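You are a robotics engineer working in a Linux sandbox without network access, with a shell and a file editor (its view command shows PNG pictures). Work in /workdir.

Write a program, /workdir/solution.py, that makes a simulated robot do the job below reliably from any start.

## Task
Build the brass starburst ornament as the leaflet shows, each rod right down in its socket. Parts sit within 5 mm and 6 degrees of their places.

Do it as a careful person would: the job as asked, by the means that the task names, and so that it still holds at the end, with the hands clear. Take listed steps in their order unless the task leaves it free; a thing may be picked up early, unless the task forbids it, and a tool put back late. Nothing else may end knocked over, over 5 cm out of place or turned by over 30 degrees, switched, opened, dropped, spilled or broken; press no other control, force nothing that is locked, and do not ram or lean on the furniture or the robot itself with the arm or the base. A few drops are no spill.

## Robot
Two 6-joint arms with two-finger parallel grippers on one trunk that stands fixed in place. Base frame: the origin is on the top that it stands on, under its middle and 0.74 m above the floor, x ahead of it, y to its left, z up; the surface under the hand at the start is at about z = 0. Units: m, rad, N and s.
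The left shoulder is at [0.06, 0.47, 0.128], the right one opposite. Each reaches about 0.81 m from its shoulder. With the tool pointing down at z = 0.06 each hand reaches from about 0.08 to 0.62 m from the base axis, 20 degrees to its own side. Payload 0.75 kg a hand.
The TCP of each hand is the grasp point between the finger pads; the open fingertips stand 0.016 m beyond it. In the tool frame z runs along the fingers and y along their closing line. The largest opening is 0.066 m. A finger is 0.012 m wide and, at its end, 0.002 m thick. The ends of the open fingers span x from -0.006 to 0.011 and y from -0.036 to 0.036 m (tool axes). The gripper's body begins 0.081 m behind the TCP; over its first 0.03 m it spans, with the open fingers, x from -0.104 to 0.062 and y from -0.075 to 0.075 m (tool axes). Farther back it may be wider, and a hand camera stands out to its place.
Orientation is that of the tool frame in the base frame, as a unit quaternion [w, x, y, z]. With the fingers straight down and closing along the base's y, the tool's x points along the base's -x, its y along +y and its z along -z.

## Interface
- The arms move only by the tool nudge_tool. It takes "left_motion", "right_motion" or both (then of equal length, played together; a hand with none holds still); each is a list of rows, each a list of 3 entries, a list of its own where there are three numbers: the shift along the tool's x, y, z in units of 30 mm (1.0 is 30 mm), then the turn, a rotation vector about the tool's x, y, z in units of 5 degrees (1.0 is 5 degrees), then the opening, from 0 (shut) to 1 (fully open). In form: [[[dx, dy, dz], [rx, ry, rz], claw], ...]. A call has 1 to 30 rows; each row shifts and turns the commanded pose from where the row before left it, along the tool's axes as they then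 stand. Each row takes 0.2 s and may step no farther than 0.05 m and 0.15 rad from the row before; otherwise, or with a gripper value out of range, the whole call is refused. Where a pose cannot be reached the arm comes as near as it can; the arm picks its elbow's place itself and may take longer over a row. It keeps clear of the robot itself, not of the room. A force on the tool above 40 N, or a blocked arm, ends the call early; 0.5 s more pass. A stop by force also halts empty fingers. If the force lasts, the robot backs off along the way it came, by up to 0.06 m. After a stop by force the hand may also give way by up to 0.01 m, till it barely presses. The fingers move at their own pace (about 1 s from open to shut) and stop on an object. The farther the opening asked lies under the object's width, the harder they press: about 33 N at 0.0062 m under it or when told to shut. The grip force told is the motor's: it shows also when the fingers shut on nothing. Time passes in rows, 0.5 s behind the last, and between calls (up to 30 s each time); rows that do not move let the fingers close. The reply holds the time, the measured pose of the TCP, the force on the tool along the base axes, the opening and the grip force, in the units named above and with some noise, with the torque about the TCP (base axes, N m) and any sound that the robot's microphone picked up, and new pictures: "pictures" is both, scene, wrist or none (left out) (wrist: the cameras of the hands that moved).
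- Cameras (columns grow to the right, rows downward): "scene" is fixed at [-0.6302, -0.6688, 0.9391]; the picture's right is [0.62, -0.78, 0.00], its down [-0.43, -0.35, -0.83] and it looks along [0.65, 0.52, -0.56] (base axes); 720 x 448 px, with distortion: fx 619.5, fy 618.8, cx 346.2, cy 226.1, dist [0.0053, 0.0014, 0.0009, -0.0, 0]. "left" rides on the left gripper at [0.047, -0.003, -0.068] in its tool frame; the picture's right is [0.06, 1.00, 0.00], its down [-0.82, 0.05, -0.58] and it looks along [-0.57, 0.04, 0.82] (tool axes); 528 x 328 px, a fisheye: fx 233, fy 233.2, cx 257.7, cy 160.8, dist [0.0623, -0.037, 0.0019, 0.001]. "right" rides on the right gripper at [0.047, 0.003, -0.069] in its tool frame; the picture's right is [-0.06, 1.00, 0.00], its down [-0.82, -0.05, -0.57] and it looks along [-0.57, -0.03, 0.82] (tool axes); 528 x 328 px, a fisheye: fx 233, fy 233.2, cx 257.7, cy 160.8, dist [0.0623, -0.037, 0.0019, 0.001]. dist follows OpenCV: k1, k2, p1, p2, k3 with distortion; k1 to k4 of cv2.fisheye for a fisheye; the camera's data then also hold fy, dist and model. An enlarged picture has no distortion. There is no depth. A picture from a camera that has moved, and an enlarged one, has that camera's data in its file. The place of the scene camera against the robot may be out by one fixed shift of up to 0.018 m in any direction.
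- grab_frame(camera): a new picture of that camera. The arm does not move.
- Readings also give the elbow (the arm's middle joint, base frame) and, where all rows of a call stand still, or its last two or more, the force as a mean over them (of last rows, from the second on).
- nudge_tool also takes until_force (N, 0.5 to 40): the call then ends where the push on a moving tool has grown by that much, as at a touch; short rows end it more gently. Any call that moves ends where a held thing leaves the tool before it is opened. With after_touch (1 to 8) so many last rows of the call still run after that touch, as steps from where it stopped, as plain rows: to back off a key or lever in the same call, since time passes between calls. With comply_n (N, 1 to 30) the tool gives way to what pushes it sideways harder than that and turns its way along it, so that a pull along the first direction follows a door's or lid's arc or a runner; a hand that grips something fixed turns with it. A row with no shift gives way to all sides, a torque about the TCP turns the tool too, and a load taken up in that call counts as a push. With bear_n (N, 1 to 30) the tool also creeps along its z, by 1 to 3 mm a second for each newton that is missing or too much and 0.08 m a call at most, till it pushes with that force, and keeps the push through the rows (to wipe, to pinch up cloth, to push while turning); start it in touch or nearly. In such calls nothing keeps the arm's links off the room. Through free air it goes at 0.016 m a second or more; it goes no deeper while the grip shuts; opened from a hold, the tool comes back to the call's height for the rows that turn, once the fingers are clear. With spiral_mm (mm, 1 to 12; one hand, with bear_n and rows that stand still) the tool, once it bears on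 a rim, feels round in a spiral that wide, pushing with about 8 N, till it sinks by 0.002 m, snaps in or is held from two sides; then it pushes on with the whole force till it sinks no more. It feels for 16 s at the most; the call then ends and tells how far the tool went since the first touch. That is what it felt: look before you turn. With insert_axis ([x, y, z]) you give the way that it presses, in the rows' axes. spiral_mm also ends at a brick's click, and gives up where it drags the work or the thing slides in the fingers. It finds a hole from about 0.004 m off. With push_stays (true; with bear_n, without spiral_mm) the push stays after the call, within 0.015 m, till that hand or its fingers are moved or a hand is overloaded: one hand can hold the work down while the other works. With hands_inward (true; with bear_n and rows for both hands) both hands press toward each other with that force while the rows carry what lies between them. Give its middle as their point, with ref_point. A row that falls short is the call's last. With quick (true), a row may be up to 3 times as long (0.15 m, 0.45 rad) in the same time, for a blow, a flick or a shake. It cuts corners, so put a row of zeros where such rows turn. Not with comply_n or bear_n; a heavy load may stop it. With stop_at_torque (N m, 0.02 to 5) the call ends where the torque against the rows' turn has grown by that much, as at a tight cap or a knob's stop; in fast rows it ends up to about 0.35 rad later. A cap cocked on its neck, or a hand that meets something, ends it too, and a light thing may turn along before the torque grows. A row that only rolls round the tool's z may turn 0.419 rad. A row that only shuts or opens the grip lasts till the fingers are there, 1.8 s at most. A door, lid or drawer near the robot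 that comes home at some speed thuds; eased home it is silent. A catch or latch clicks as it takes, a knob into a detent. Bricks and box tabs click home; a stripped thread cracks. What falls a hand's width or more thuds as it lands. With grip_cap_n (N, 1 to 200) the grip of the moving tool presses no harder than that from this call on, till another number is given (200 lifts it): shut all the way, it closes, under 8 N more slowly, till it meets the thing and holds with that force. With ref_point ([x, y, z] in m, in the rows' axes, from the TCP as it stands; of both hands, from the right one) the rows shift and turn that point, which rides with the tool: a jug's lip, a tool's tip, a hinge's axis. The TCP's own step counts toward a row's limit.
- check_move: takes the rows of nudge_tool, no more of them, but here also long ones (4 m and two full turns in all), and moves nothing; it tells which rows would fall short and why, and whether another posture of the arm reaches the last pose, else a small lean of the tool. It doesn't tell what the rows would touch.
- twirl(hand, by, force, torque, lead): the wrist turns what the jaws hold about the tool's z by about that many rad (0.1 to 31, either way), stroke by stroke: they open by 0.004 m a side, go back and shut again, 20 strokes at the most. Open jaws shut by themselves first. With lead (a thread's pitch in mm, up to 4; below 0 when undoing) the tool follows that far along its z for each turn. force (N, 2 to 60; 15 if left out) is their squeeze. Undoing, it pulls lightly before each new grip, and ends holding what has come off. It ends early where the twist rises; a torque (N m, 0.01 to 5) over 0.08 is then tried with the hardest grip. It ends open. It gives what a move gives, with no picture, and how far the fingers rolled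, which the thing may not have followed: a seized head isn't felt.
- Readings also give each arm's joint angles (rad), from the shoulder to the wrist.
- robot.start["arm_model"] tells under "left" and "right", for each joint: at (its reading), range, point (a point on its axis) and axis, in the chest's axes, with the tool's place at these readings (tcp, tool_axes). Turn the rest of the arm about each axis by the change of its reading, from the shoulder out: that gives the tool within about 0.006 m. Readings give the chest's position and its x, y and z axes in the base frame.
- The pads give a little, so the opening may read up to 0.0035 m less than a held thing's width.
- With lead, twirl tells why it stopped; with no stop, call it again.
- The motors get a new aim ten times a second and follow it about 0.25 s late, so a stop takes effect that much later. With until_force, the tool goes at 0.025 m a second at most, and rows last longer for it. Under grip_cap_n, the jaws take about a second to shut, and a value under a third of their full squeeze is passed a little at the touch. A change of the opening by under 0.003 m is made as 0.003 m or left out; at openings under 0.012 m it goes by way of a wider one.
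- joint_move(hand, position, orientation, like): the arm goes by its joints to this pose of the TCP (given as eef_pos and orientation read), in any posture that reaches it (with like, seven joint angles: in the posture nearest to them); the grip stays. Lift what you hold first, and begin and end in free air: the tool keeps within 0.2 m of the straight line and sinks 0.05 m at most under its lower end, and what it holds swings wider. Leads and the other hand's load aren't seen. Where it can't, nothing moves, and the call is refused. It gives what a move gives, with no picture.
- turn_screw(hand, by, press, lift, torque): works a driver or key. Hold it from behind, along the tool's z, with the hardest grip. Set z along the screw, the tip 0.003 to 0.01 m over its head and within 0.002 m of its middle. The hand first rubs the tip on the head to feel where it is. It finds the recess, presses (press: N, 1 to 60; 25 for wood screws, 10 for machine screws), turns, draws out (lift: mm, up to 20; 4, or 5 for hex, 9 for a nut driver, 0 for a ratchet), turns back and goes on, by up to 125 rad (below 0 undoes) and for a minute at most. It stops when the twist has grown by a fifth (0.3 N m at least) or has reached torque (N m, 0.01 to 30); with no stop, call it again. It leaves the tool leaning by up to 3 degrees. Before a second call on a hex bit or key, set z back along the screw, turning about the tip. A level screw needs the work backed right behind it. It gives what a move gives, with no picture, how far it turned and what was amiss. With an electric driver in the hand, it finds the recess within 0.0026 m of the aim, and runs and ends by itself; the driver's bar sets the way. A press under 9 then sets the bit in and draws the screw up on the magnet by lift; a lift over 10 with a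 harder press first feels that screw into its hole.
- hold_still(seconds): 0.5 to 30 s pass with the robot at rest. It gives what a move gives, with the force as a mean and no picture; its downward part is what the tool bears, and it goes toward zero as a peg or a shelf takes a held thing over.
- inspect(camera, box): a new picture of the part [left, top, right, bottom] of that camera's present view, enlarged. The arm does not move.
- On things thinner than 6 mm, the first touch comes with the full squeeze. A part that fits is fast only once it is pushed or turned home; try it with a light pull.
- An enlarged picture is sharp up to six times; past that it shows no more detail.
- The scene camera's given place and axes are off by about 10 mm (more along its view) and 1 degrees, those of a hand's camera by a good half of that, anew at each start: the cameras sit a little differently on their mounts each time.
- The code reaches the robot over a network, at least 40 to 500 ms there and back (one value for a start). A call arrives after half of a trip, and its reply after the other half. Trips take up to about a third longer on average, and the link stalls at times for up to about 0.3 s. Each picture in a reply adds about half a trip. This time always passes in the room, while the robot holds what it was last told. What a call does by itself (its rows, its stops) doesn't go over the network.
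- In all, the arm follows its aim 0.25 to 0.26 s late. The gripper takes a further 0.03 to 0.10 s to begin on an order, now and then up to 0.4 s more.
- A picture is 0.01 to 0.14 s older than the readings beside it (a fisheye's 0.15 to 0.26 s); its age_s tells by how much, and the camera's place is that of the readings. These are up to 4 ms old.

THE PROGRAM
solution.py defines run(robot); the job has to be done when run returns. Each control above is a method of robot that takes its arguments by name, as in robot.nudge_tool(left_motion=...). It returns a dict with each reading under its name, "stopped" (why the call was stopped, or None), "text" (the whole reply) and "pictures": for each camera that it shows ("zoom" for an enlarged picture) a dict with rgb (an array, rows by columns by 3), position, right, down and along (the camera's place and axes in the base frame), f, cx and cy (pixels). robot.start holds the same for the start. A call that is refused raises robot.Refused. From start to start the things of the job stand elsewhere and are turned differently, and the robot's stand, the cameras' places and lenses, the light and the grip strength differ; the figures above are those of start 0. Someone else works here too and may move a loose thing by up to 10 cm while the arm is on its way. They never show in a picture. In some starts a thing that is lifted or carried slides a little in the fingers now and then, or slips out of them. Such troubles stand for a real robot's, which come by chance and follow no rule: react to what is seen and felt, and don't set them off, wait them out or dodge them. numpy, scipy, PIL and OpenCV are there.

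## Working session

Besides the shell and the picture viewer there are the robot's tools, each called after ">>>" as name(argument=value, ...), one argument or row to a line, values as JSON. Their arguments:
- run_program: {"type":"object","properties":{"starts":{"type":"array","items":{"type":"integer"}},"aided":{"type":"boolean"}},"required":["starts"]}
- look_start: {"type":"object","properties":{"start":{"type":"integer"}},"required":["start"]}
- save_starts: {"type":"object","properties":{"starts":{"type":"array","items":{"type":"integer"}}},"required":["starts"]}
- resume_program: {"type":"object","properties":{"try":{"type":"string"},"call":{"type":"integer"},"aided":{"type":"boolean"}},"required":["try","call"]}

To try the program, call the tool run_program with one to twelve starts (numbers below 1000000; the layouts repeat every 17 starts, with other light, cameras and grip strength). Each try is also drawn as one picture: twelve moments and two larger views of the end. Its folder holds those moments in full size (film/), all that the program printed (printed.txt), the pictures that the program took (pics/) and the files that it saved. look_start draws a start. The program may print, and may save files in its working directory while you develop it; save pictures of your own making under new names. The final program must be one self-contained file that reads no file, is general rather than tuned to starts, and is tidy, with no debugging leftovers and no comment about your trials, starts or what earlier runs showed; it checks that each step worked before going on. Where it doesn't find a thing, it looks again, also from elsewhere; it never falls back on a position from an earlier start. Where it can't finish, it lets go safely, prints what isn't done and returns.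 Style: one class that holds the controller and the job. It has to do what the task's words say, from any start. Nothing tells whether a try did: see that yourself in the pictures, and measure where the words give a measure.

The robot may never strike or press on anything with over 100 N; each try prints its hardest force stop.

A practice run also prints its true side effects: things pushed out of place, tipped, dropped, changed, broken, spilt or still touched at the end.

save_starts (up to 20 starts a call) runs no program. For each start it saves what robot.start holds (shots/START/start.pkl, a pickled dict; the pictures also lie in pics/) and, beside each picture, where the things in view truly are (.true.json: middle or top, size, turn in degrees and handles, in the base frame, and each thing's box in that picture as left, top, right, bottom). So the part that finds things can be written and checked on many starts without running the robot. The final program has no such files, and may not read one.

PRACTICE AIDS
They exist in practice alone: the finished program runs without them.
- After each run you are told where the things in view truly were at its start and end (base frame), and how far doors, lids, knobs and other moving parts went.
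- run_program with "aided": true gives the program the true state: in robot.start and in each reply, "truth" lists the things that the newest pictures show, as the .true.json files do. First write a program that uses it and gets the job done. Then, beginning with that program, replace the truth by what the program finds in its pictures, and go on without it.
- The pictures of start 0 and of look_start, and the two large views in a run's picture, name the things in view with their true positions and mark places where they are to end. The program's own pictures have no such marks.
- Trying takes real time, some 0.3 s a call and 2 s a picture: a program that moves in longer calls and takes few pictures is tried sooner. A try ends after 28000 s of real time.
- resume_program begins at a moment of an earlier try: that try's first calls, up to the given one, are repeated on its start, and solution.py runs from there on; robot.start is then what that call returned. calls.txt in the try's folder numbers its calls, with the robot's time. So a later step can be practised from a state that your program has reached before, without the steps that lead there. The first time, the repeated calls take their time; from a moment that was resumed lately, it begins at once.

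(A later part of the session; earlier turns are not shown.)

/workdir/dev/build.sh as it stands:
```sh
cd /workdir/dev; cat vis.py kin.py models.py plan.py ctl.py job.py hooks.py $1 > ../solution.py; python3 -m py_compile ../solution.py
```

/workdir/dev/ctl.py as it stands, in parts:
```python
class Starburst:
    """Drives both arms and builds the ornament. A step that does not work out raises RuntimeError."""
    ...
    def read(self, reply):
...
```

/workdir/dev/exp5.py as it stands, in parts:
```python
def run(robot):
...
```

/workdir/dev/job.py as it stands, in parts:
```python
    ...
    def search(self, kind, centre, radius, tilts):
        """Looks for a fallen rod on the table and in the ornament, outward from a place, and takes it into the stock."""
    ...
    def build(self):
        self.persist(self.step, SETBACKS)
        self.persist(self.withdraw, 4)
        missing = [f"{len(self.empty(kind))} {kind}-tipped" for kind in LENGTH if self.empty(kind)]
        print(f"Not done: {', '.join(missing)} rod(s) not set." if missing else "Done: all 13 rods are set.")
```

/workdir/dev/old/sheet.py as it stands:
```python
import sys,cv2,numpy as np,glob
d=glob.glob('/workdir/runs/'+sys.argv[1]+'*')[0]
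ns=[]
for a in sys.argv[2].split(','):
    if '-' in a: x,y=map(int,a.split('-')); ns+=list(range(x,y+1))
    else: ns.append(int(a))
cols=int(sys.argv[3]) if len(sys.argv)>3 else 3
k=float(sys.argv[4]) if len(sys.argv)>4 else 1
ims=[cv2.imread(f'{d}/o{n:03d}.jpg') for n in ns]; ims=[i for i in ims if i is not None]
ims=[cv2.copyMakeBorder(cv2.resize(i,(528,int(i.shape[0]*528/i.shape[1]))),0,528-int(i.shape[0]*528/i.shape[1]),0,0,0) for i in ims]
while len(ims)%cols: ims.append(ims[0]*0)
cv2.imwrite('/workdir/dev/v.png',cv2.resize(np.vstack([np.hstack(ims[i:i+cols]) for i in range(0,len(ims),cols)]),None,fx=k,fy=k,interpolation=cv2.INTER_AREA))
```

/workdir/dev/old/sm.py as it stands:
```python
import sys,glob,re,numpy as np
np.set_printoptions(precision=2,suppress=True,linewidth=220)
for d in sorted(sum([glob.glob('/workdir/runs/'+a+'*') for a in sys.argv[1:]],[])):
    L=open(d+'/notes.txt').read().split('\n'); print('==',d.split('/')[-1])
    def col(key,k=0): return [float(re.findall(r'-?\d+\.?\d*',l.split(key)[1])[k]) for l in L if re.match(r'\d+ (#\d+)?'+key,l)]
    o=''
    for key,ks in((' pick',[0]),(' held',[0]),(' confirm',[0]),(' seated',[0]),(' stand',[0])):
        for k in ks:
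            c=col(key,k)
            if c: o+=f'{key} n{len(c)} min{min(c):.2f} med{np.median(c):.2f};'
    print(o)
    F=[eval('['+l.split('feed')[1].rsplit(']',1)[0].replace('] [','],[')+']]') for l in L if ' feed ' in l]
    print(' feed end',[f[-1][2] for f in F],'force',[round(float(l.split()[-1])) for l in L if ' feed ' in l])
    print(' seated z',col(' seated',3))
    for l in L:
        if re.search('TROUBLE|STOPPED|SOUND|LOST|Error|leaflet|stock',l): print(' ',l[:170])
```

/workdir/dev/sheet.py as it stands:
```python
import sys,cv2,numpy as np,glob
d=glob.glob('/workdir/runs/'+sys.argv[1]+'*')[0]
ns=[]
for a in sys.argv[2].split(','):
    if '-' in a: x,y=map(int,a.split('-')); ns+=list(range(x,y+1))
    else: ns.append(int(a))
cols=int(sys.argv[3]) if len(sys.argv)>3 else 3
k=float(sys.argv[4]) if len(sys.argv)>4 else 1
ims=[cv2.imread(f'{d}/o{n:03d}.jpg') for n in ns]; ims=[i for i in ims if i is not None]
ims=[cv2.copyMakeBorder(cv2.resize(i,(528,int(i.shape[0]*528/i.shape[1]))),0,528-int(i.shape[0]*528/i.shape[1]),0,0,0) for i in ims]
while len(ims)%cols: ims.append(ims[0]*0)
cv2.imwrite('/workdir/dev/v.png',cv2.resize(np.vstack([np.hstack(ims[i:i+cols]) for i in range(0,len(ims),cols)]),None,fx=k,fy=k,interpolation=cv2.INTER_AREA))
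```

>>> resume_program(
  try="015_start5",
  call=70,
)

```text
start 5: the program ran to its end; ended at 268 s after 46 calls; force stops 0; side effects: none; picture: runs/017_start5/film.png
truly, at the start (base frame, m): starburst stand middle [0.267, -0.055, 0.076], turned 58.0 degrees; long gold-tipped rod middle [0.369, 0.312, 0.083], turned -95.0 degrees; black-tipped rod middle [0.315, 0.373, 0.071], turned -95.0 degrees; black-tipped rod middle [0.304, 0.262, 0.071], turned -95.0 degrees; black-tipped rod middle [0.359, 0.2, 0.071], turned -95.0 degrees; black-tipped rod middle [0.286, -0.364, 0.071], turned -90.0 degrees; black-tipped rod middle [0.346, -0.308, 0.071], turned -90.0 degrees; black-tipped rod middle [0.347, -0.42, 0.071], turned -90.0 degrees; short white-tipped rod middle [0.309, 0.318, 0.058], turned -95.0 degrees; short white-tipped rod middle [0.374, 0.368, 0.058], turned -95.0 degrees; short white-tipped rod middle [0.364, 0.256, 0.058], turned -95.0 degrees; short white-tipped rod middle [0.286, -0.308, 0.058], turned -90.0 degrees; short white-tipped rod middle [0.287, -0.476, 0.058], turned -90.0 degrees; short white-tipped rod middle [0.346, -0.364, 0.058], turned -90.0 degrees; oak rod block middle [0.337, 0.287, 0.02], turned -95.0 degrees; oak rod block middle [0.316, -0.392, 0.02], turned -90.0 degrees
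truly, at the end (base frame, m): starburst stand middle [0.267, -0.055, 0.076], turned 58.0 degrees; long gold-tipped rod middle [0.268, -0.058, 0.204], turned -25.0 degrees; black-tipped rod middle [0.315, 0.373, 0.071], turned -95.0 degrees; black-tipped rod middle [0.304, 0.262, 0.071], turned -95.0 degrees; black-tipped rod middle [0.359, 0.2, 0.071], turned -95.0 degrees; black-tipped rod middle [0.286, -0.364, 0.071], turned -90.0 degrees; black-tipped rod middle [0.346, -0.308, 0.071], turned -90.0 degrees; black-tipped rod middle [0.347, -0.42, 0.071], turned -90.0 degrees; short white-tipped rod middle [0.309, 0.318, 0.058], turned -95.0 degrees; short white-tipped rod middle [0.374, 0.368, 0.058], turned -95.0 degrees; short white-tipped rod middle [0.364, 0.256, 0.058], turned -95.0 degrees; short white-tipped rod middle [0.286, -0.308, 0.058], turned -90.0 degrees; short white-tipped rod middle [0.287, -0.476, 0.058], turned -90.0 degrees; short white-tipped rod middle [0.346, -0.364, 0.058], turned -90.0 degrees; oak rod block middle [0.337, 0.287, 0.02], turned -95.0 degrees; oak rod block middle [0.316, -0.392, 0.02], turned -90.0 degrees
Not done: 6 black-tipped, 6 white-tipped rod(s) not set.
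real 82 cpu 12
```

```bash
cd /workdir/dev; ls ../runs | tail -4; grep -vE "tip |scan|socket" ../runs/017_start5/notes.txt | cut -c1-150 | head -30; python3 -m pyflakes --version; python3 -m pycodestyle --version; python3 -m black --version; python3 --version
```

```text
015_start5
015_start7
016_start7
017_start5
189 #1 stand left 0.75 [0.   0.09 1.21] [-0.11  0.47 -0.14]
196 #3 stand left 0.73 [ 0.53  0.95 -0.53] [-0.29  0.34 -0.33]
196  REVIEW [] [] [[], [], [], [], [], [], [], [], [], [], [], [], []]
213 #7 lying 0
219 #9 lying 0.79 [259.14 -13.06 129.55 229.91  15.31  -3.35]
219  PICK right gold table [ 0.26 -0.02  0.15] 12.0 0.0146 7.17 0.0358 0.0043 195 0
226 #10 pick 0.86 [-4.13  1.57 -5.34] [-0.55 -0.91 -0.06]
228 #11 pick 0.89 [-0.24  0.88  2.88] [ 0.05 -0.18 -0.05]
233  left [-0.27  0.16 -0.83] [-1.4 -0.7 -1.9]
235  width 0.0135 [-0.2  0.6 -0.6]
236 #12 held 0.2 0 [ 1.19 -0.1   5.72] [12.13  0.42] tipmove [-0.44  0.29] 0.0135 [(-1.0, 11.9)]
236  INSERT right 0 0.0183 0.0361 0.1
236  gate 0.24 0.0348 0.0419 [310.77  66.28] 0.0658
250 #13 stand right 0.78 [1.16 0.03 0.61] [ 0.53 -0.55  0.15]
250 #14 held 0.54 0 [1.78 0.08 4.21] [11.83  0.18] tipmove [ 0.16 -0.4 ] 0.0135 [(-1.0, 12.1)]
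252 #15 stand right 0.78 [-0.35  0.17  0.14] [ 0.43 -0.23  0.01]
252 #16 confirm 0.78 [0.04 2.69] [-0.   -0.07 -0.01]
255    off 0.28 [-0.27  0.08  2.78]
260  feed True
Python 3.13.15
python3.13: No module named pyflakes
python3.13: No module named pycodestyle
python3.13: No module named black
```

```bash
cd /workdir/dev; cat > final.py <<'EOF'
import re, ast, sys
HEAD = '''"""Builds the brass starburst: the gold-tipped rod first, then the six black-tipped, then the six white-tipped ones.

Stand, rods and fingertips are measured by fitting their outlines to the hand cameras' pictures. Each rod is
taken by its head, measured in the fingers, aimed at its socket by sight and fed down to the socket's floor.
A rod that is lost on the way is searched for and picked up again. Poses are 4 x 4 matrices; units are m and rad.
"""
'''
src = ''.join(open(f).read() for f in ('vis.py', 'kin.py', 'models.py', 'plan.py', 'ctl.py', 'job.py'))
src += '\ndef run(robot):\n    Starburst(robot).build()\n'
lines = [l.rstrip() for l in src.split('\n') if not re.search(r'self\.note\(|def note\(|self\.last = ', l)]
out, prev_top = [], None
tree = ast.parse('\n'.join(lines))
starts = {}
for a, b in zip(tree.body, tree.body[1:]):
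    if isinstance(a, (ast.FunctionDef, ast.ClassDef)) or isinstance(b, (ast.FunctionDef, ast.ClassDef)):
        i = b.lineno - 1
        while lines[i - 1].startswith('#') or (lines[i - 1] == '' and lines[i - 2].startswith('#')): i -= 1
        starts[i] = 2
for i, l in enumerate(lines):
    if i in starts:
        while out and out[-1] == '': out.pop()
        out += ['', '']
    if l == '' and out and out[-1] == '' and i not in starts: continue
    out.append(l)
text = HEAD + '\n'.join(out).rstrip() + '\n'
open(sys.argv[1], 'w').write(text)
tree = ast.parse(text)
loads = {n.id for n in ast.walk(tree) if isinstance(n, ast.Name) and isinstance(n.ctx, ast.Load)} | {n.attr for n in ast.walk(tree) if isinstance(n, ast.Attribute) and isinstance(n.ctx, ast.Load)}
for n in ast.walk(tree):
    if isinstance(n, ast.FunctionDef):
        if n.name not in loads and n.name not in ('run', '__init__'): print('unused function', n.name)
        used = {m.id for m in ast.walk(n) if isinstance(m, ast.Name) and isinstance(m.ctx, ast.Load)}
        for v in ({m.id for m in ast.walk(n) if isinstance(m, ast.Name) and isinstance(m.ctx, ast.Store)} | {a.arg for a in n.args.args}) - used - {'_'}: print('unused', v, 'in', n.name)
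    if isinstance(n, ast.Attribute) and isinstance(n.ctx, ast.Store) and n.attr not in loads: print('unused attr', n.attr)
for n in tree.body:
    if isinstance(n, ast.Assign):
        for m in ast.walk(n):
            if isinstance(m, ast.Name) and isinstance(m.ctx, ast.Store) and m.id not in loads: print('unused const', m.id)
print(len(text.split('\n')), 'lines; over 120:', [i + 1 for i, l in enumerate(text.split('\n')) if len(l) > 120])
EOF
python3 final.py /workdir/dev/clean.py; sh build.sh exp2.py
```

```text
unused kind in rod_outline
unused row in streaks
unused self in sag
unused self in home
unused seen in see_stand
unused const _
1618 lines; over 120: [204, 262, 334, 608, 618, 789, 852, 948, 949, 1054, 1134, 1136, 1169, 1214, 1300, 1369, 1386, 1461]
```

>>> run_program(
  starts=[22,32,18,33,27,19],
)

```text
start 22: the program ran to its end; ended at 1117 s after 602 calls; force stops 0; side effects: none; picture: runs/018_start22/film.png
truly, at the start (base frame, m): starburst stand middle [0.267, -0.055, 0.076], turned 58.0 degrees; long gold-tipped rod middle [0.369, 0.312, 0.083], turned -95.0 degrees; black-tipped rod middle [0.315, 0.373, 0.071], turned -95.0 degrees; black-tipped rod middle [0.304, 0.262, 0.071], turned -95.0 degrees; black-tipped rod middle [0.359, 0.2, 0.071], turned -95.0 degrees; black-tipped rod middle [0.286, -0.364, 0.071], turned -90.0 degrees; black-tipped rod middle [0.346, -0.308, 0.071], turned -90.0 degrees; black-tipped rod middle [0.347, -0.42, 0.071], turned -90.0 degrees; short white-tipped rod middle [0.309, 0.318, 0.058], turned -95.0 degrees; short white-tipped rod middle [0.374, 0.368, 0.058], turned -95.0 degrees; short white-tipped rod middle [0.364, 0.256, 0.058], turned -95.0 degrees; short white-tipped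 rod middle [0.286, -0.308, 0.058], turned -90.0 degrees; short white-tipped rod middle [0.287, -0.476, 0.058], turned -90.0 degrees; short white-tipped rod middle [0.346, -0.364, 0.058], turned -90.0 degrees; oak rod block middle [0.316, -0.392, 0.02], turned -90.0 degrees; oak rod block middle [0.337, 0.287, 0.02], turned -95.0 degrees
truly, at the end (base frame, m): starburst stand middle [0.267, -0.055, 0.076], turned 58.0 degrees; long gold-tipped rod middle [0.27, -0.056, 0.204], turned -144.0 degrees; black-tipped rod middle [0.248, -0.02, 0.182], turned -122.0 degrees; black-tipped rod middle [0.288, -0.021, 0.182], turned -141.0 degrees; black-tipped rod middle [0.227, -0.055, 0.182], turned -98.0 degrees; black-tipped rod middle [0.286, -0.091, 0.182], turned -84.0 degrees; black-tipped rod middle [0.246, -0.089, 0.182], turned -54.0 degrees; black-tipped rod middle [0.307, -0.057, 0.182], turned -116.0 degrees; short white-tipped rod middle [0.269, 0.004, 0.149], turned -119.0 degrees; short white-tipped rod middle [0.32, -0.027, 0.149], turned -76.0 degrees; short white-tipped rod middle [0.217, -0.024, 0.149], turned -156.0 degrees; short white-tipped rod middle [0.318, -0.086, 0.149], turned -46.0 degrees; short white-tipped rod middle [0.215, -0.083, 0.149], turned 36.0 degrees; short white-tipped rod middle [0.265, -0.115, 0.149], turned -126.0 degrees; oak rod block middle [0.337, 0.287, 0.02], turned -95.0 degrees; oak rod block middle [0.316, -0.392, 0.02], turned -90.0 degrees
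Done: all 13 rods are set.
real 1061 cpu 74

start 32: the program ran to its end; ended at 890 s after 555 calls; force stops 0; side effects: none; picture: runs/018_start32/film.png
truly, at the start (base frame, m): starburst stand middle [0.302, 0.04, 0.076], turned 140.0 degrees; long gold-tipped rod middle [0.385, 0.321, 0.083], turned -91.0 degrees; black-tipped rod middle [0.326, 0.378, 0.071], turned -91.0 degrees; black-tipped rod middle [0.323, 0.266, 0.071], turned -91.0 degrees; black-tipped rod middle [0.382, 0.209, 0.071], turned -91.0 degrees; black-tipped rod middle [0.336, -0.348, 0.071], turned -96.0 degrees; black-tipped rod middle [0.401, -0.298, 0.071], turned -96.0 degrees; black-tipped rod middle [0.389, -0.41, 0.071], turned -96.0 degrees; short white-tipped rod middle [0.325, 0.322, 0.058], turned -91.0 degrees; short white-tipped rod middle [0.386, 0.377, 0.058], turned -91.0 degrees; short white-tipped rod middle [0.383, 0.265, 0.058], turned -91.0 degrees; short white-tipped rod middle [0.342, -0.292, 0.058], turned -96.0 degrees; short white-tipped rod middle [0.324, -0.459, 0.058], turned -96.0 degrees; short white-tipped rod middle [0.395, -0.354, 0.058], turned -96.0 degrees; oak rod block middle [0.354, 0.294, 0.02], turned -91.0 degrees; oak rod block middle [0.363, -0.379, 0.02], turned -96.0 degrees
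truly, at the end (base frame, m): starburst stand middle [0.302, 0.04, 0.076], turned 140.0 degrees; long gold-tipped rod middle [0.303, 0.04, 0.204], turned -116.0 degrees; black-tipped rod middle [0.271, 0.066, 0.182], turned -107.0 degrees; black-tipped rod middle [0.309, 0.08, 0.182], turned -89.0 degrees; black-tipped rod middle [0.34, 0.053, 0.182], turned -64.0 degrees; black-tipped rod middle [0.264, 0.027, 0.182], turned -65.0 degrees; black-tipped rod middle [0.294, 0.001, 0.182], turned -91.0 degrees; black-tipped rod middle [0.332, 0.014, 0.182], turned -98.0 degrees; short white-tipped rod middle [0.243, 0.051, 0.149], turned -134.0 degrees; short white-tipped rod middle [0.281, 0.096, 0.149], turned -130.0 degrees; short white-tipped rod middle [0.34, 0.086, 0.149], turned -77.0 degrees; short white-tipped rod middle [0.36, 0.03, 0.149], turned -74.0 degrees; short white-tipped rod middle [0.264, -0.006, 0.149], turned 0.0 degrees; short white-tipped rod middle [0.322, -0.016, 0.149], turned -115.0 degrees; oak rod block middle [0.354, 0.294, 0.02], turned -91.0 degrees; oak rod block middle [0.363, -0.379, 0.02], turned -96.0 degrees
Done: all 13 rods are set.
real 857 cpu 62

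start 18: the program ran to its end; ended at 832 s after 580 calls; force stops 0; side effects: none; picture: runs/018_start18/film.png
truly, at the start (base frame, m): starburst stand middle [0.227, 0.057, 0.076], turned -147.0 degrees; long gold-tipped rod middle [0.394, 0.351, 0.083], turned -99.0 degrees; black-tipped rod middle [0.343, 0.415, 0.071], turned -99.0 degrees; black-tipped rod middle [0.326, 0.305, 0.071], turned -99.0 degrees; black-tipped rod middle [0.377, 0.24, 0.071], turned -99.0 degrees; black-tipped rod middle [0.314, -0.282, 0.071], turned -105.0 degrees; black-tipped rod middle [0.387, -0.244, 0.071], turned -105.0 degrees; black-tipped rod middle [0.357, -0.352, 0.071], turned -105.0 degrees; short white-tipped rod middle [0.335, 0.36, 0.058], turned -99.0 degrees; short white-tipped rod middle [0.403, 0.406, 0.058], turned -99.0 degrees; short white-tipped rod middle [0.385, 0.295, 0.058], turned -99.0 degrees; short white-tipped rod middle [0.329, -0.228, 0.058], turned -105.0 degrees; short white-tipped rod middle [0.285, -0.39, 0.058], turned -105.0 degrees; short white-tipped rod middle [0.372, -0.298, 0.058], turned -105.0 degrees; oak rod block middle [0.36, 0.328, 0.02], turned -99.0 degrees; oak rod block middle [0.336, -0.317, 0.02], turned -105.0 degrees
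truly, at the end (base frame, m): starburst stand middle [0.227, 0.057, 0.076], turned -147.0 degrees; long gold-tipped rod middle [0.229, 0.056, 0.204], turned -140.0 degrees; black-tipped rod middle [0.261, 0.079, 0.182], turned -159.0 degrees; black-tipped rod middle [0.225, 0.097, 0.182], turned -104.0 degrees; black-tipped rod middle [0.191, 0.075, 0.182], turned -123.0 degrees; black-tipped rod middle [0.194, 0.035, 0.182], turned -64.0 degrees; black-tipped rod middle [0.23, 0.017, 0.182], turned -89.0 degrees; black-tipped rod middle [0.263, 0.038, 0.182], turned -110.0 degrees; short white-tipped rod middle [0.195, 0.107, 0.149], turned -148.0 degrees; short white-tipped rod middle [0.255, 0.11, 0.149], turned -86.0 degrees; short white-tipped rod middle [0.287, 0.06, 0.149], turned -64.0 degrees; short white-tipped rod middle [0.259, 0.007, 0.149], turned -124.0 degrees; short white-tipped rod middle [0.168, 0.054, 0.149], turned 30.0 degrees; short white-tipped rod middle [0.2, 0.004, 0.149], turned -18.0 degrees; oak rod block middle [0.336, -0.317, 0.02], turned -105.0 degrees; oak rod block middle [0.36, 0.328, 0.02], turned -99.0 degrees
Done: all 13 rods are set.
real 838 cpu 72

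start 33: the program ran to its end; ended at 1001 s after 679 calls; force stops 0; side effects: none; picture: runs/018_start33/film.png
truly, at the start (base frame, m): starburst stand middle [0.295, 0.102, 0.076], turned 170.0 degrees; long gold-tipped rod middle [0.331, 0.364, 0.083], turned -82.0 degrees; black-tipped rod middle [0.264, 0.411, 0.071], turned -82.0 degrees; black-tipped rod middle [0.279, 0.3, 0.071], turned -82.0 degrees; black-tipped rod middle [0.346, 0.253, 0.071], turned -82.0 degrees; black-tipped rod middle [0.237, -0.286, 0.071], turned -93.0 degrees; black-tipped rod middle [0.3, -0.233, 0.071], turned -93.0 degrees; black-tipped rod middle [0.294, -0.345, 0.071], turned -93.0 degrees; short white-tipped rod middle [0.272, 0.356, 0.058], turned -82.0 degrees; short white-tipped rod middle [0.324, 0.419, 0.058], turned -82.0 degrees; short white-tipped rod middle [0.339, 0.308, 0.058], turned -82.0 degrees; short white-tipped rod middle [0.24, -0.23, 0.058], turned -93.0 degrees; short white-tipped rod middle [0.231, -0.398, 0.058], turned -93.0 degrees; short white-tipped rod middle [0.297, -0.289, 0.058], turned -93.0 degrees; oak rod block middle [0.305, 0.332, 0.02], turned -82.0 degrees; starburst leaflet middle [0.543, 0.406, 0.133], turned -89.0 degrees
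truly, at the end (base frame, m): starburst stand middle [0.295, 0.102, 0.076], turned 170.0 degrees; long gold-tipped rod middle [0.297, 0.1, 0.204], turned -86.0 degrees; black-tipped rod middle [0.281, 0.14, 0.182], turned -143.0 degrees; black-tipped rod middle [0.256, 0.11, 0.182], turned -179.0 degrees; black-tipped rod middle [0.321, 0.133, 0.182], turned -143.0 degrees; black-tipped rod middle [0.309, 0.065, 0.182], turned -76.0 degrees; black-tipped rod middle [0.269, 0.072, 0.182], turned -146.0 degrees; black-tipped rod middle [0.335, 0.096, 0.182], turned -78.0 degrees; short white-tipped rod middle [0.351, 0.122, 0.149], turned -6.0 degrees; short white-tipped rod middle [0.306, 0.161, 0.149], turned -54.0 degrees; short white-tipped rod middle [0.25, 0.141, 0.149], turned -168.0 degrees; short white-tipped rod middle [0.239, 0.083, 0.149], turned -49.0 degrees; short white-tipped rod middle [0.34, 0.063, 0.149], turned -144.0 degrees; short white-tipped rod middle [0.285, 0.044, 0.149], turned -114.0 degrees; oak rod block middle [0.265, -0.315, 0.02], turned -93.0 degrees; oak rod block middle [0.305, 0.332, 0.02], turned -82.0 degrees
Setback: the rod would not go in as it was held
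Done: all 13 rods are set.
real 1041 cpu 98

start 27: the program ran to its end; ended at 957 s after 585 calls; force stops 0; side effects: none; picture: runs/018_start27/film.png
truly, at the start (base frame, m): starburst stand middle [0.257, 0.084, 0.076], turned 76.0 degrees; long gold-tipped rod middle [0.396, 0.367, 0.083], turned -88.0 degrees; black-tipped rod middle [0.334, 0.421, 0.071], turned -88.0 degrees; black-tipped rod middle [0.338, 0.309, 0.071], turned -88.0 degrees; black-tipped rod middle [0.4, 0.255, 0.071], turned -88.0 degrees; black-tipped rod middle [0.32, -0.29, 0.071], turned -102.0 degrees; black-tipped rod middle [0.39, -0.248, 0.071], turned -102.0 degrees; black-tipped rod middle [0.367, -0.357, 0.071], turned -102.0 degrees; short white-tipped rod middle [0.336, 0.365, 0.058], turned -88.0 degrees; short white-tipped rod middle [0.394, 0.423, 0.058], turned -88.0 degrees; short white-tipped rod middle [0.398, 0.311, 0.058], turned -88.0 degrees; short white-tipped rod middle [0.332, -0.235, 0.058], turned -102.0 degrees; short white-tipped rod middle [0.297, -0.4, 0.058], turned -102.0 degrees; short white-tipped rod middle [0.379, -0.302, 0.058], turned -102.0 degrees; oak rod block middle [0.344, -0.324, 0.02], turned -102.0 degrees; oak rod block middle [0.367, 0.338, 0.02], turned -88.0 degrees
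truly, at the end (base frame, m): starburst stand middle [0.256, 0.084, 0.076], turned 76.0 degrees; long gold-tipped rod middle [0.255, 0.084, 0.204], turned -116.0 degrees; black-tipped rod middle [0.227, 0.112, 0.182], turned -114.0 degrees; black-tipped rod middle [0.295, 0.095, 0.182], turned -67.0 degrees; black-tipped rod middle [0.266, 0.123, 0.182], turned -88.0 degrees; black-tipped rod middle [0.246, 0.046, 0.182], turned -68.0 degrees; black-tipped rod middle [0.218, 0.074, 0.182], turned -92.0 degrees; black-tipped rod middle [0.285, 0.056, 0.182], turned -69.0 degrees; short white-tipped rod middle [0.241, 0.142, 0.149], turned 119.0 degrees; short white-tipped rod middle [0.199, 0.099, 0.149], turned -127.0 degrees; short white-tipped rod middle [0.298, 0.127, 0.149], turned -68.0 degrees; short white-tipped rod middle [0.314, 0.069, 0.149], turned 80.0 degrees; short white-tipped rod middle [0.215, 0.042, 0.149], turned -9.0 degrees; short white-tipped rod middle [0.273, 0.027, 0.149], turned -125.0 degrees; oak rod block middle [0.344, -0.324, 0.02], turned -102.0 degrees; oak rod block middle [0.367, 0.338, 0.02], turned -88.0 degrees
Done: all 13 rods are set.
real 910 cpu 69

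start 19: the program ran to its end; ended at 923 s after 546 calls; force stops 0; side effects: none; picture: runs/018_start19/film.png
truly, at the start (base frame, m): starburst stand middle [0.173, 0.061, 0.076], turned -97.0 degrees; long gold-tipped rod middle [0.267, 0.359, 0.083], turned -85.0 degrees; black-tipped rod middle [0.202, 0.409, 0.071], turned -85.0 degrees; black-tipped rod middle [0.213, 0.298, 0.071], turned -85.0 degrees; black-tipped rod middle [0.278, 0.248, 0.071], turned -85.0 degrees; black-tipped rod middle [0.23, -0.314, 0.071], turned -102.0 degrees; black-tipped rod middle [0.3, -0.272, 0.071], turned -102.0 degrees; black-tipped rod middle [0.277, -0.382, 0.071], turned -102.0 degrees; short white-tipped rod middle [0.207, 0.354, 0.058], turned -85.0 degrees; short white-tipped rod middle [0.262, 0.415, 0.058], turned -85.0 degrees; short white-tipped rod middle [0.273, 0.304, 0.058], turned -85.0 degrees; short white-tipped rod middle [0.241, -0.26, 0.058], turned -102.0 degrees; short white-tipped rod middle [0.206, -0.424, 0.058], turned -102.0 degrees; short white-tipped rod middle [0.288, -0.327, 0.058], turned -102.0 degrees; starburst leaflet middle [0.476, 0.362, 0.133], turned -101.0 degrees; oak rod block middle [0.253, -0.348, 0.02], turned -102.0 degrees
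truly, at the end (base frame, m): starburst stand middle [0.173, 0.061, 0.076], turned -97.0 degrees; long gold-tipped rod middle [0.174, 0.061, 0.204], turned 0.0 degrees; black-tipped rod middle [0.14, 0.085, 0.182], turned 17.0 degrees; black-tipped rod middle [0.209, 0.077, 0.182], turned 168.0 degrees; black-tipped rod middle [0.177, 0.101, 0.182], turned -65.0 degrees; black-tipped rod middle [0.205, 0.038, 0.182], turned -52.0 degrees; black-tipped rod middle [0.169, 0.021, 0.182], turned -71.0 degrees; black-tipped rod middle [0.136, 0.046, 0.182], turned -64.0 degrees; short white-tipped rod middle [0.149, 0.116, 0.149], turned -160.0 degrees; short white-tipped rod middle [0.114, 0.069, 0.149], turned 7.0 degrees; short white-tipped rod middle [0.209, 0.109, 0.149], turned -50.0 degrees; short white-tipped rod middle [0.197, 0.007, 0.149], turned -141.0 degrees; short white-tipped rod middle [0.232, 0.055, 0.149], turned -151.0 degrees; short white-tipped rod middle [0.138, 0.013, 0.149], turned -22.0 degrees; oak rod block middle [0.24, 0.329, 0.02], turned -84.0 degrees; oak rod block middle [0.253, -0.348, 0.02], turned -102.0 degrees
Done: all 13 rods are set.
real 870 cpu 69
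```

```bash
cd /workdir/dev; cp clean.py clean_018.py; python3 sm.py 018 | cut -c1-220; n=$(grep -n TROUBLE ../runs/018_start33/notes.txt | cut -d: -f1); sed -n "$((n-62)),$((n+2))p" ../runs/018_start33/notes.txt | grep -vE " gate " | cut -c1-150
```

```text
== 018_start18
 pick n26 min0.79 med0.88; held n35 min-0.11 med0.47; confirm n21 min0.44 med0.76; stand n54 min0.64 med0.75; inserts 21 feeds 13 / 15
 end z [-22.1, -21.2, -21.9, -21.9, -22.7, -21.3, -21.8, -22.6, -22.9, -21.4, -22.6, -21.9, -20.9] F [2, 3, 4, 6, 1, 0, 6, 3, 4, 4, 5, 6, 6] off max 1.66
 release min score 0.46 lift [1, 4, -2, 2, 0, 1, 1, 1, 2, 3, 1, 3, 3]
  823  REVIEW [0, 1, 2, 3, 4, 5, 6, 7, 8, 9, 10, 11, 12] [] [[1.0, -1.0, -3.0, -2.0], [-0.0, 1.0, 0.0, -1.0], [-2.0, 0.0, -1.0], [-2.0, -1.0, 1.0, -2.0], [1.0, -1.0, -2.0, -1.0], [0.0, -2.0, -0.0], [-4.
  ['0.47'] ['bbbgwww', 'bbbwww']
== 018_start19
 pick n26 min0.78 med0.89; held n27 min0.28 med0.53; confirm n14 min0.70 med0.81; stand n44 min0.70 med0.76; inserts 14 feeds 13 / 13
 end z [-21.9, -22.3, -21.8, -22.3, -21.8, -21.9, -21.6, -21.6, -21.8, -21.8, -22.3, -22.9, -21.7] F [5, 6, 3, 5, 2, 4, 8, 7, 7, 7, 5, 1, 5] off max 0.99
 release min score 0.34 lift [0, 0, 0, 0, 0, -3, 0, 1, -2, 2, 0, 0, 1]
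  673  REVIEW [0, 1, 2, 3, 4, 5, 6, 10, 12] [] [[-1.0, -2.0, -4.0], [-0.0, -1.0, -0.0], [-0.0, -0.0, -0.0], [-0.0, -0.0, 2.0], [-1.0, 1.0, -0.0], [-1.0, -2.0, -2.0], [-1.0, -2.0], [], [], [], [8.0, 1.0,
  912  REVIEW [0, 1, 2, 3, 4, 5, 6, 7, 8, 9, 10, 11, 12] [] [[-0.0, -2.0, -3.0, -1.0], [-1.0, -0.0, -1.0, -1.0], [-0.0, -1.0, -2.0, -1.0], [3.0, -2.0, -2.0, -1.0], [-0.0, -2.0, -3.0, 4.0], [-0.0, 1.0, -
  ['0.44'] ['bbbgwww', 'bbbwww']
== 018_start22
 pick n26 min0.75 med0.85; held n34 min0.25 med0.47; confirm n21 min0.63 med0.79; stand n56 min0.66 med0.78; inserts 21 feeds 13 / 17
 end z [-21.1, -22.4, -22.1, -21.3, -22.1, -22.0, -21.5, -21.5, -22.1, -21.8, -22.6, -21.7, -21.8] F [2, 1, 5, 1, 5, 4, 0, 6, 9, 7, 3, 3, 7] off max 0.6
 release min score 0.36 lift [0, -2, 0, -1, 0, -1, -5, 1, 1, 1, 0, 1, -1]
  254  REVIEW [0] [] [[-1.0, -0.0], [], [], [], [], [], [], [], [], [], [], [], []]
  1102  REVIEW [0, 1, 2, 3, 4, 5, 6, 7, 8, 9, 10, 11, 12] [] [[-1.0, 0.0, -2.0], [-1.0, -1.0, 0.0], [-3.0, 1.0, -1.0, 2.0], [0.0, -1.0, -0.0], [3.0, -0.0], [5.0, -0.0], [-1.0, 0.0, 0.0, -2.0], [1.0, 1.0
  ['0.54'] ['bbgwww', 'bbbwww', 'bbbwww']
== 018_start27
 pick n26 min0.70 med0.83; held n29 min0.24 med0.54; confirm n16 min0.71 med0.83; stand n45 min0.63 med0.74; inserts 16 feeds 13 / 16
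 end z [-22.4, -22.3, -22.6, -22.0, -21.7, -21.6, -21.5, -21.2, -22.0, -21.0, -22.8, -21.6, -21.9] F [4, 5, 3, 0, 2, 2, 2, 2, 10, 6, 5, 5, 5] off max 0.59
 release min score 0.58 lift [0, -1, -1, -1, 1, 0, 0, 2, 0, 2, 1, 2, 2]
  241  REVIEW [0] [] [[-2.0, 3.0], [], [], [], [], [], [], [], [], [], [], [], []]
  949  REVIEW [0, 1, 2, 3, 4, 5, 6, 7, 8, 9, 10, 11, 12] [] [[-0.0, 1.0, -3.0], [0.0, 0.0], [15.0, 1.0], [0.0, -3.0, 4.0], [0.0, 1.0], [1.0, -3.0, -1.0], [1.0, -1.0, -1.0], [2.0, 0.0], [2.0, 1.0, 1.0], 
  ['0.54'] ['bbgwww', 'bbbwww', 'bbbwww']
== 018_start32
 pick n26 min0.79 med0.91; held n29 min0.30 med0.48; confirm n16 min0.62 med0.81; stand n44 min0.65 med0.76; inserts 16 feeds 13 / 15
 end z [-22.4, -23.1, -22.1, -22.0, -23.0, -22.3, -21.4, -20.7, -21.1, -21.4, -22.8, -21.6, -21.7] F [4, 6, 3, 2, 2, 4, 3, 4, 7, 2, 9, 3, 4] off max 2.0
 release min score 0.5 lift [-1, -1, 0, 0, -1, -2, 0, 1, 0, 1, 0, 1, 2]
  880  REVIEW [0, 1, 2, 3, 4, 5, 6, 7, 8, 9, 10, 11, 12] [] [[3.0, -1.0, 0.0, 1.0], [-3.0, -0.0, -1.0], [4.0, -0.0], [-2.0, -2.0, -2.0, 1.0], [-1.0, -2.0, 6.0, -1.0], [-3.0, -1.0, -0.0], [0.0, -1.0, -1.
  ['0.48'] ['bbbgwww', 'bbbwww']
== 018_start33
 pick n28 min0.79 med0.88; held n44 min-1.00 med0.45; confirm n20 min0.49 med0.81; stand n63 min0.65 med0.75; inserts 25 feeds 13 / 16
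 end z [-22.0, -21.6, -21.7, -21.9, -21.7, -21.0, -21.5, -21.5, -22.4, -21.2, -22.9, -21.8, -21.4] F [4, 4, 2, 3, 5, 1, 3, 3, 6, 5, 6, 5, 8] off max 0.82
 release min score 0.3 lift [0, 0, 2, 0, 1, 0, 1, 3, 2, 2, 1, 1, 2]
  372  LAY right [-49.51 -58.  ] [ 0.23 -0.09  0.01] [ 0.87 -0.5  -0.04] [0.09 0.08 0.07] 0.0264 0.14
  390  TROUBLE the rod would not go in as it was held
  409  REVIEW [0, 2, 3, 4] [] [[-1.0, -2.0, -2.0], [], [-1.0, 0.0], [-1.0, 0.0], [-1.0, 1.0], [], [], [], [], [], [], [], []]
  570  REVIEW [0, 1, 2, 3, 4, 6] [] [[-1.0, -1.0, -0.0, -1.0], [0.0, 0.0], [-0.0, -1.0], [-1.0, 0.0], [1.0, -1.0, 1.0, -1.0], [], [-1.0, -4.0, 2.0], [], [], [], [], [], []]
  994  REVIEW [0, 1, 2, 3, 4, 5, 6, 7, 8, 9, 10, 11, 12] [] [[1.0, 1.0], [-1.0, 0.0, -2.0], [-1.0, -0.0], [-1.0, -0.0], [-1.0, 0.0], [-3.0, -3.0], [-0.0, -4.0], [2.0, -1.0, 1.0], [11.0, 0.0, 0.0], [0.0,
  ['0.53'] ['bbbgwww', 'bbbwww']
284 #41 pick 0.79 [ 0.01  0.12 -0.8 ] [ 0.09 -0.1   0.  ]
288  left [0.29 0.4  0.2 ] [-0.9  1.8 -0.5]
289  width 0.0134 [-0.4  1.5  2. ]
292 #42 held 0.47 0 [4.03 0.01 3.2 ] [-1.05  0.09] tipmove [-0.78 -0.4 ] 0.0134 [(-0.25, 10.8), (-0.53, -18.2)]
292  INSERT left 2 0.0622 0.046 0.0363
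296 #43 stand left 0.78 [ 0.03 -0.    0.35] [-0.12 -0.2   0.03]
296 #44 held 0.48 0 [ 4.17 -0.05  2.93] [-1.1   0.15] tipmove [0.03 0.07] 0.0134 [(-0.19, -8.4), (-0.6, 14.3)]
298 #45 stand left 0.78 [-0.4   0.22  0.63] [ 0.06 -0.13  0.07]
298 #46 confirm 0.81 [  0.97 -10.63   7.32   2.52] [ 0.01 -0.19  0.01]
298  INSERT left 2 0.0618 0.0462 0.0364
300 #47 stand left 0.79 [-0.14 -0.03  0.17] [ 0.23 -0.08  0.18]
300 #48 held 0.47 0 [ 4.17 -0.05  2.88] [-1.16  0.03] tipmove [-0.1  -0.24] 0.0134 [(-0.13, 2.3), (-0.17, 3.3)]
302 #49 stand left 0.77 [-0.38 -0.    0.58] [ 0.03 -0.04  0.15]
302 #50 confirm 0.77 [-17.63   1.47   0.02 -10.08] [0.02 0.03 0.02]
309    off 0.29 [ 0.13 -0.26  3.93]
310    tip [-0.67 -0.07 -2.44] 1.35
311    tip [ 0.26  0.01 -7.08] 0.78
312    tip [  0.54   0.1  -12.64] 0.75
313    tip [  0.54   0.55 -19.82] 0.43
314    tip [  0.92  -0.13 -21.87] 3.45
314  feed True
317 #51 socket 2 0.75 3.1 0.18
317  PICK right black right [ 0.29 -0.34  0.13] -50.0 0.0146 0.18 0.0605 0.0337 300 0
327 #52 pick 0.92 [ 0.77 -0.17 -0.73] [ 0.01 -0.9   0.01]
329 #53 pick 0.86 [0.24 0.03 0.68] [-0.    0.32 -0.  ]
334  left [-0.18 -0.43 -0.25] [ 0.8 -0.3 -0.3]
336  width 0.0132 [0.8 0.3 0.8]
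338 #54 held 0.14 0 [ 4.6  -0.11  0.23] [-49.61   0.18] tipmove [-0.66  0.73] 0.0134 [(-0.37, -43.9), (-1.0, -50.0)]
338  INSERT right 1 0.65 0.0241 0.029
348 #55 stand right 0.75 [ 0.08  0.71 -0.48] [-0.05 -0.02  0.14]
348 #56 held 0.0052 0 [ 5.39 -0.08 -0.78] [-49.51   0.16] tipmove [-0.05  0.01] 0.0134 [(-0.28, -44.0), (-1.0, -49.6)]
352 #57 stand right 0.76 [ 1.97 -0.85  0.89] [-0.4  -0.13  0.1 ]
352 #58 confirm 0.49 [ 4.44 -3.41] [ 0.   -0.04 -0.02]
352  INSERT right 1 0.66 0.0239 0.0287
355 #59 stand right 0.72 [-1.84 -1.37 -0.69] [-0.24  0.23  0.32]
355 #60 held -0.24 0 [ 5.1  -0.06 -1.04] [-46.01  -0.16] tipmove [ 6.56 -0.62] 0.0134 [(-1.0, -49.5)]
355 #61 held -0.47 30 [5.78 0.08 2.62] [-47.43  -0.26] tipmove [ 6.96 -0.68] 0.0134 [(-0.59, -47.0), (-0.72, -99.2)]
355  INSERT right 1 0.64 0.0243 0.0287
359 #62 stand right 0.69 [0.7  0.54 1.15] [ 0.17 -0.25  0.1 ]
359 #63 held -1 0 [ 5.39 -0.08 -0.78] [-49.51   0.16] tipmove [-0. -0.] 0.0134 []
359 #64 held -0.42 30 [ 8.11 -2.35  6.52] [-41.65   3.06] tipmove [22.87  3.49] 0.0134 [(-0.44, -47.1), (-0.46, -24.0)]
359  INSERT right 1 0.64 0.0243 0.0287
363 #65 stand right 0.74 [ 0.4   0.56 -0.21] [ 0.1  -0.09  0.08]
363 #66 held -1 0 [ 5.39 -0.08 -0.78] [-49.51   0.16] tipmove [-0. -0.] 0.0134 []
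363 #67 held -0.24 30 [0.1  0.15 7.1 ] [-20.59  -1.4 ] tipmove [57.66 -2.86] 0.0134 [(-0.35, -47.6), (-0.4, -19.2)]
363  INSERT right 1 0.65 0.0243 0.0287
367 #68 stand right 0.76 [ 0.92 -0.12  0.14] [ 0.05 -0.    0.13]
367 #69 held -0.22 0 [ 4.45 -0.06 -0.36] [-45.99  -0.14] tipmove [ 6.7  -0.59] 0.0134 [(-1.0, -49.5)]
367 #70 held -0.52 30 [ 6.32 -0.08  2.68] [-47.7   -0.14] tipmove [ 6.83 -0.61] 0.0134 [(-0.58, -18.3), (-0.58, -11.6)]
367  INSERT right 1 0.64 0.0243 0.0287
372 #71 stand right 0.74 [ 0.35 -0.18 -0.67] [-0.04 -0.06  0.04]
372 #72 held -1 0 [ 5.39 -0.08 -0.78] [-49.51   0.16] tipmove [-0. -0.] 0.0134 []
372 #73 held -0.18 30 [-0.35  0.07  8.29] [-16.59  -0.65] tipmove [65.12 -1.44] 0.0134 [(-0.35, -8.7), (-0.37, -97.1)]
372  LAY right [-49.51 -58.  ] [ 0.23 -0.09  0.01] [ 0.87 -0.5  -0.04] [0.09 0.08 0.07] 0.0264 0.14
390  TROUBLE the rod would not go in as it was held
394 #74 stand right 0.8 [-0.53 -0.29  1.63] [ 0.23  0.11 -0.14]
394 #75 socket 1 0.33 3.08 5.39
```

```bash
cd /workdir/dev; python3 sheet.py 018_start33 54,56,58,60,63,69 3 0.9; for r in 22 27; do grep -E " spot " ../runs/018_start$r/notes.txt | cut -c1-200; done; for r in 18 22 27 32; do echo $r; grep -B7 "feed False" ../runs/018_start$r/notes.txt | grep -E "off|tip |feed|confirm" | cut -c1-90; done
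```

```text
82 #8 spot left g0.95@0.369,0.308 b0.89@0.314,0.371 b0.85@0.303,0.258 w0.99@0.374,0.364 w0.91@0.308,0.314 w0.91@0.363,0.252
93 #9 spot left g0.89@0.369,0.308 b0.95@0.304,0.259 b0.94@0.314,0.370 w0.92@0.309,0.314 w0.97@0.375,0.364 w0.82@0.363,0.253
161 #14 spot right b0.93@0.348,-0.308 b0.85@0.288,-0.365 b0.89@0.349,-0.421 w0.90@0.349,-0.365 w1.00@0.289,-0.477
174 #15 spot right b0.97@0.348,-0.304 b0.97@0.349,-0.417 b0.88@0.287,-0.360 w1.00@0.287,-0.305 w1.00@0.290,-0.474 w1.00@0.349,-0.362
266 #28 spot left b0.91@0.314,0.373 b0.85@0.303,0.261 w1.00@0.373,0.366 w0.97@0.308,0.316 w0.93@0.363,0.254
273 #29 spot left b0.98@0.314,0.372 b0.96@0.303,0.261 b0.96@0.357,0.199 w0.99@0.308,0.315 w1.00@0.362,0.254 w0.99@0.373,0.365
280 #30 spot left b0.96@0.305,0.262 b0.95@0.315,0.373 b0.92@0.359,0.201 w0.96@0.310,0.317 w0.87@0.364,0.256 w0.93@0.376,0.367
90 #8 spot left g0.98@0.396,0.373 b0.97@0.339,0.313 b0.92@0.403,0.260 w1.00@0.392,0.429 w0.99@0.335,0.369 w1.00@0.399,0.317
96 #9 spot left g0.95@0.396,0.370 g0.67@0.339,0.310 b0.95@0.339,0.310 b0.91@0.403,0.257 w0.99@0.336,0.366 w0.82@0.399,0.314 w0.91@0.392,0.426
161 #14 spot right b0.92@0.391,-0.243 b0.94@0.321,-0.286 b0.90@0.369,-0.353 w1.00@0.380,-0.298 w0.96@0.332,-0.231 w0.85@0.300,-0.396 w0.75@0.405,-0.235
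171 #15 spot right b0.86@0.370,-0.352 b0.85@0.322,-0.286 b0.85@0.391,-0.242 w0.99@0.300,-0.396 w1.00@0.333,-0.231 w0.98@0.381,-0.297
249 #28 spot left b0.97@0.336,0.312 b0.92@0.399,0.258 w1.00@0.333,0.367 w1.00@0.396,0.314 w1.00@0.391,0.426
256 #29 spot left b0.95@0.336,0.310 b0.98@0.331,0.423 b0.81@0.399,0.256 w1.00@0.334,0.366 w0.90@0.397,0.312 w0.99@0.392,0.425
262 #30 spot left b0.94@0.331,0.422 b0.84@0.336,0.311 b0.83@0.398,0.257 w1.00@0.391,0.425 w1.00@0.334,0.366 w0.99@0.396,0.313
18
404 #71 confirm 0.67 [ 0.03 -6.22 -7.27] [ 0.09 -0.04  0.01]
418    off 1.66 [0.53 1.57 3.84]
418  feed False
461 #83 confirm 0.81 [ 5.12 -0.13  1.47] [ 0.    0.1  -0.04]
466    off 0.18 [-0.15  0.11  4.61]
468    tip [ 2.21  1.22 -0.19] 5.8
468  feed False
22
702 #101 confirm 0.74 [-15.22 -14.52  -0.12   7.48] [ 0.03 -0.05 -0.01]
706    off 0.34 [-0.22  0.26  4.1 ]
708    tip [ 0.85 -2.72 -5.49] 1.47
708  feed False
715 #105 confirm 0.86 [-0.05  5.9  -5.45] [0.01 0.01 0.03]
731    off 0.51 [-0.38  0.34  3.49]
733    tip [ 1.64 -2.05 -4.9 ] 1.23
733  feed False
741 #109 confirm 0.82 [-0.06] [-0.07  0.03 -0.09]
752    off 0.25 [-0.11 -0.22  3.45]
754    tip [ 0.46 -2.86 -0.03] 5.09
754  feed False
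761 #113 confirm 0.84 [ 0.01 -3.34  7.36] [ 0.01 -0.12  0.  ]
775    off 0.55 [-0.25 -0.49  3.91]
776    tip [ 0.67 -1.14  0.44] 5.02
778    tip [ 1.09 -1.23  0.45] 6.9
780    tip [ 2.23 -1.57  0.37] 7.79
780  feed False
27
591 #85 confirm 0.86 [0.06] [ 0.02 -0.01 -0.04]
596    off 0.44 [-0.   -0.44  3.94]
598    tip [ 0.48 -1.7   1.02] 2.92
600    tip [ 0.73 -1.27  1.12] 3.19
601    tip [ 1.09 -1.97  0.9 ] 5.31
603    tip [ 0.63 -3.5   0.72] 7.37
603  feed False
611 #89 confirm 0.85 [0.02] [ 0.01  0.12 -0.06]
618    off 0.53 [-0.48 -0.23  3.34]
619    tip [ 0.11 -1.97  1.2 ] 3.53
621    tip [ 0.29 -1.68  1.2 ] 5.82
623    tip [ 0.46 -1.95  1.03] 4.61
625    tip [ 0.63 -2.13  0.88] 6.38
625  feed False
631 #93 confirm 0.89 [-0.31 -1.21  2.99] [ 0.01  0.07 -0.04]
640    off 0.39 [-0.35  0.17  4.07]
642    tip [ 0.41  1.54 -0.86] 2.92
643    tip [ 0.7   2.66 -4.4 ] 1.91
643  feed False
32
262 #38 confirm 0.82 [ -0.02 -15.47] [ 0.01  0.06 -0.02]
280    off 2.0 [0.49 1.94 3.74]
280  feed False
463 #74 confirm 0.62 [  0.39   5.64   4.54 -14.11] [ 0.02 -0.15  0.01]
482    off 0.97 [-0.15  0.95  3.45]
483    tip [2.71 3.34 0.16] 8.65
483  feed False
```

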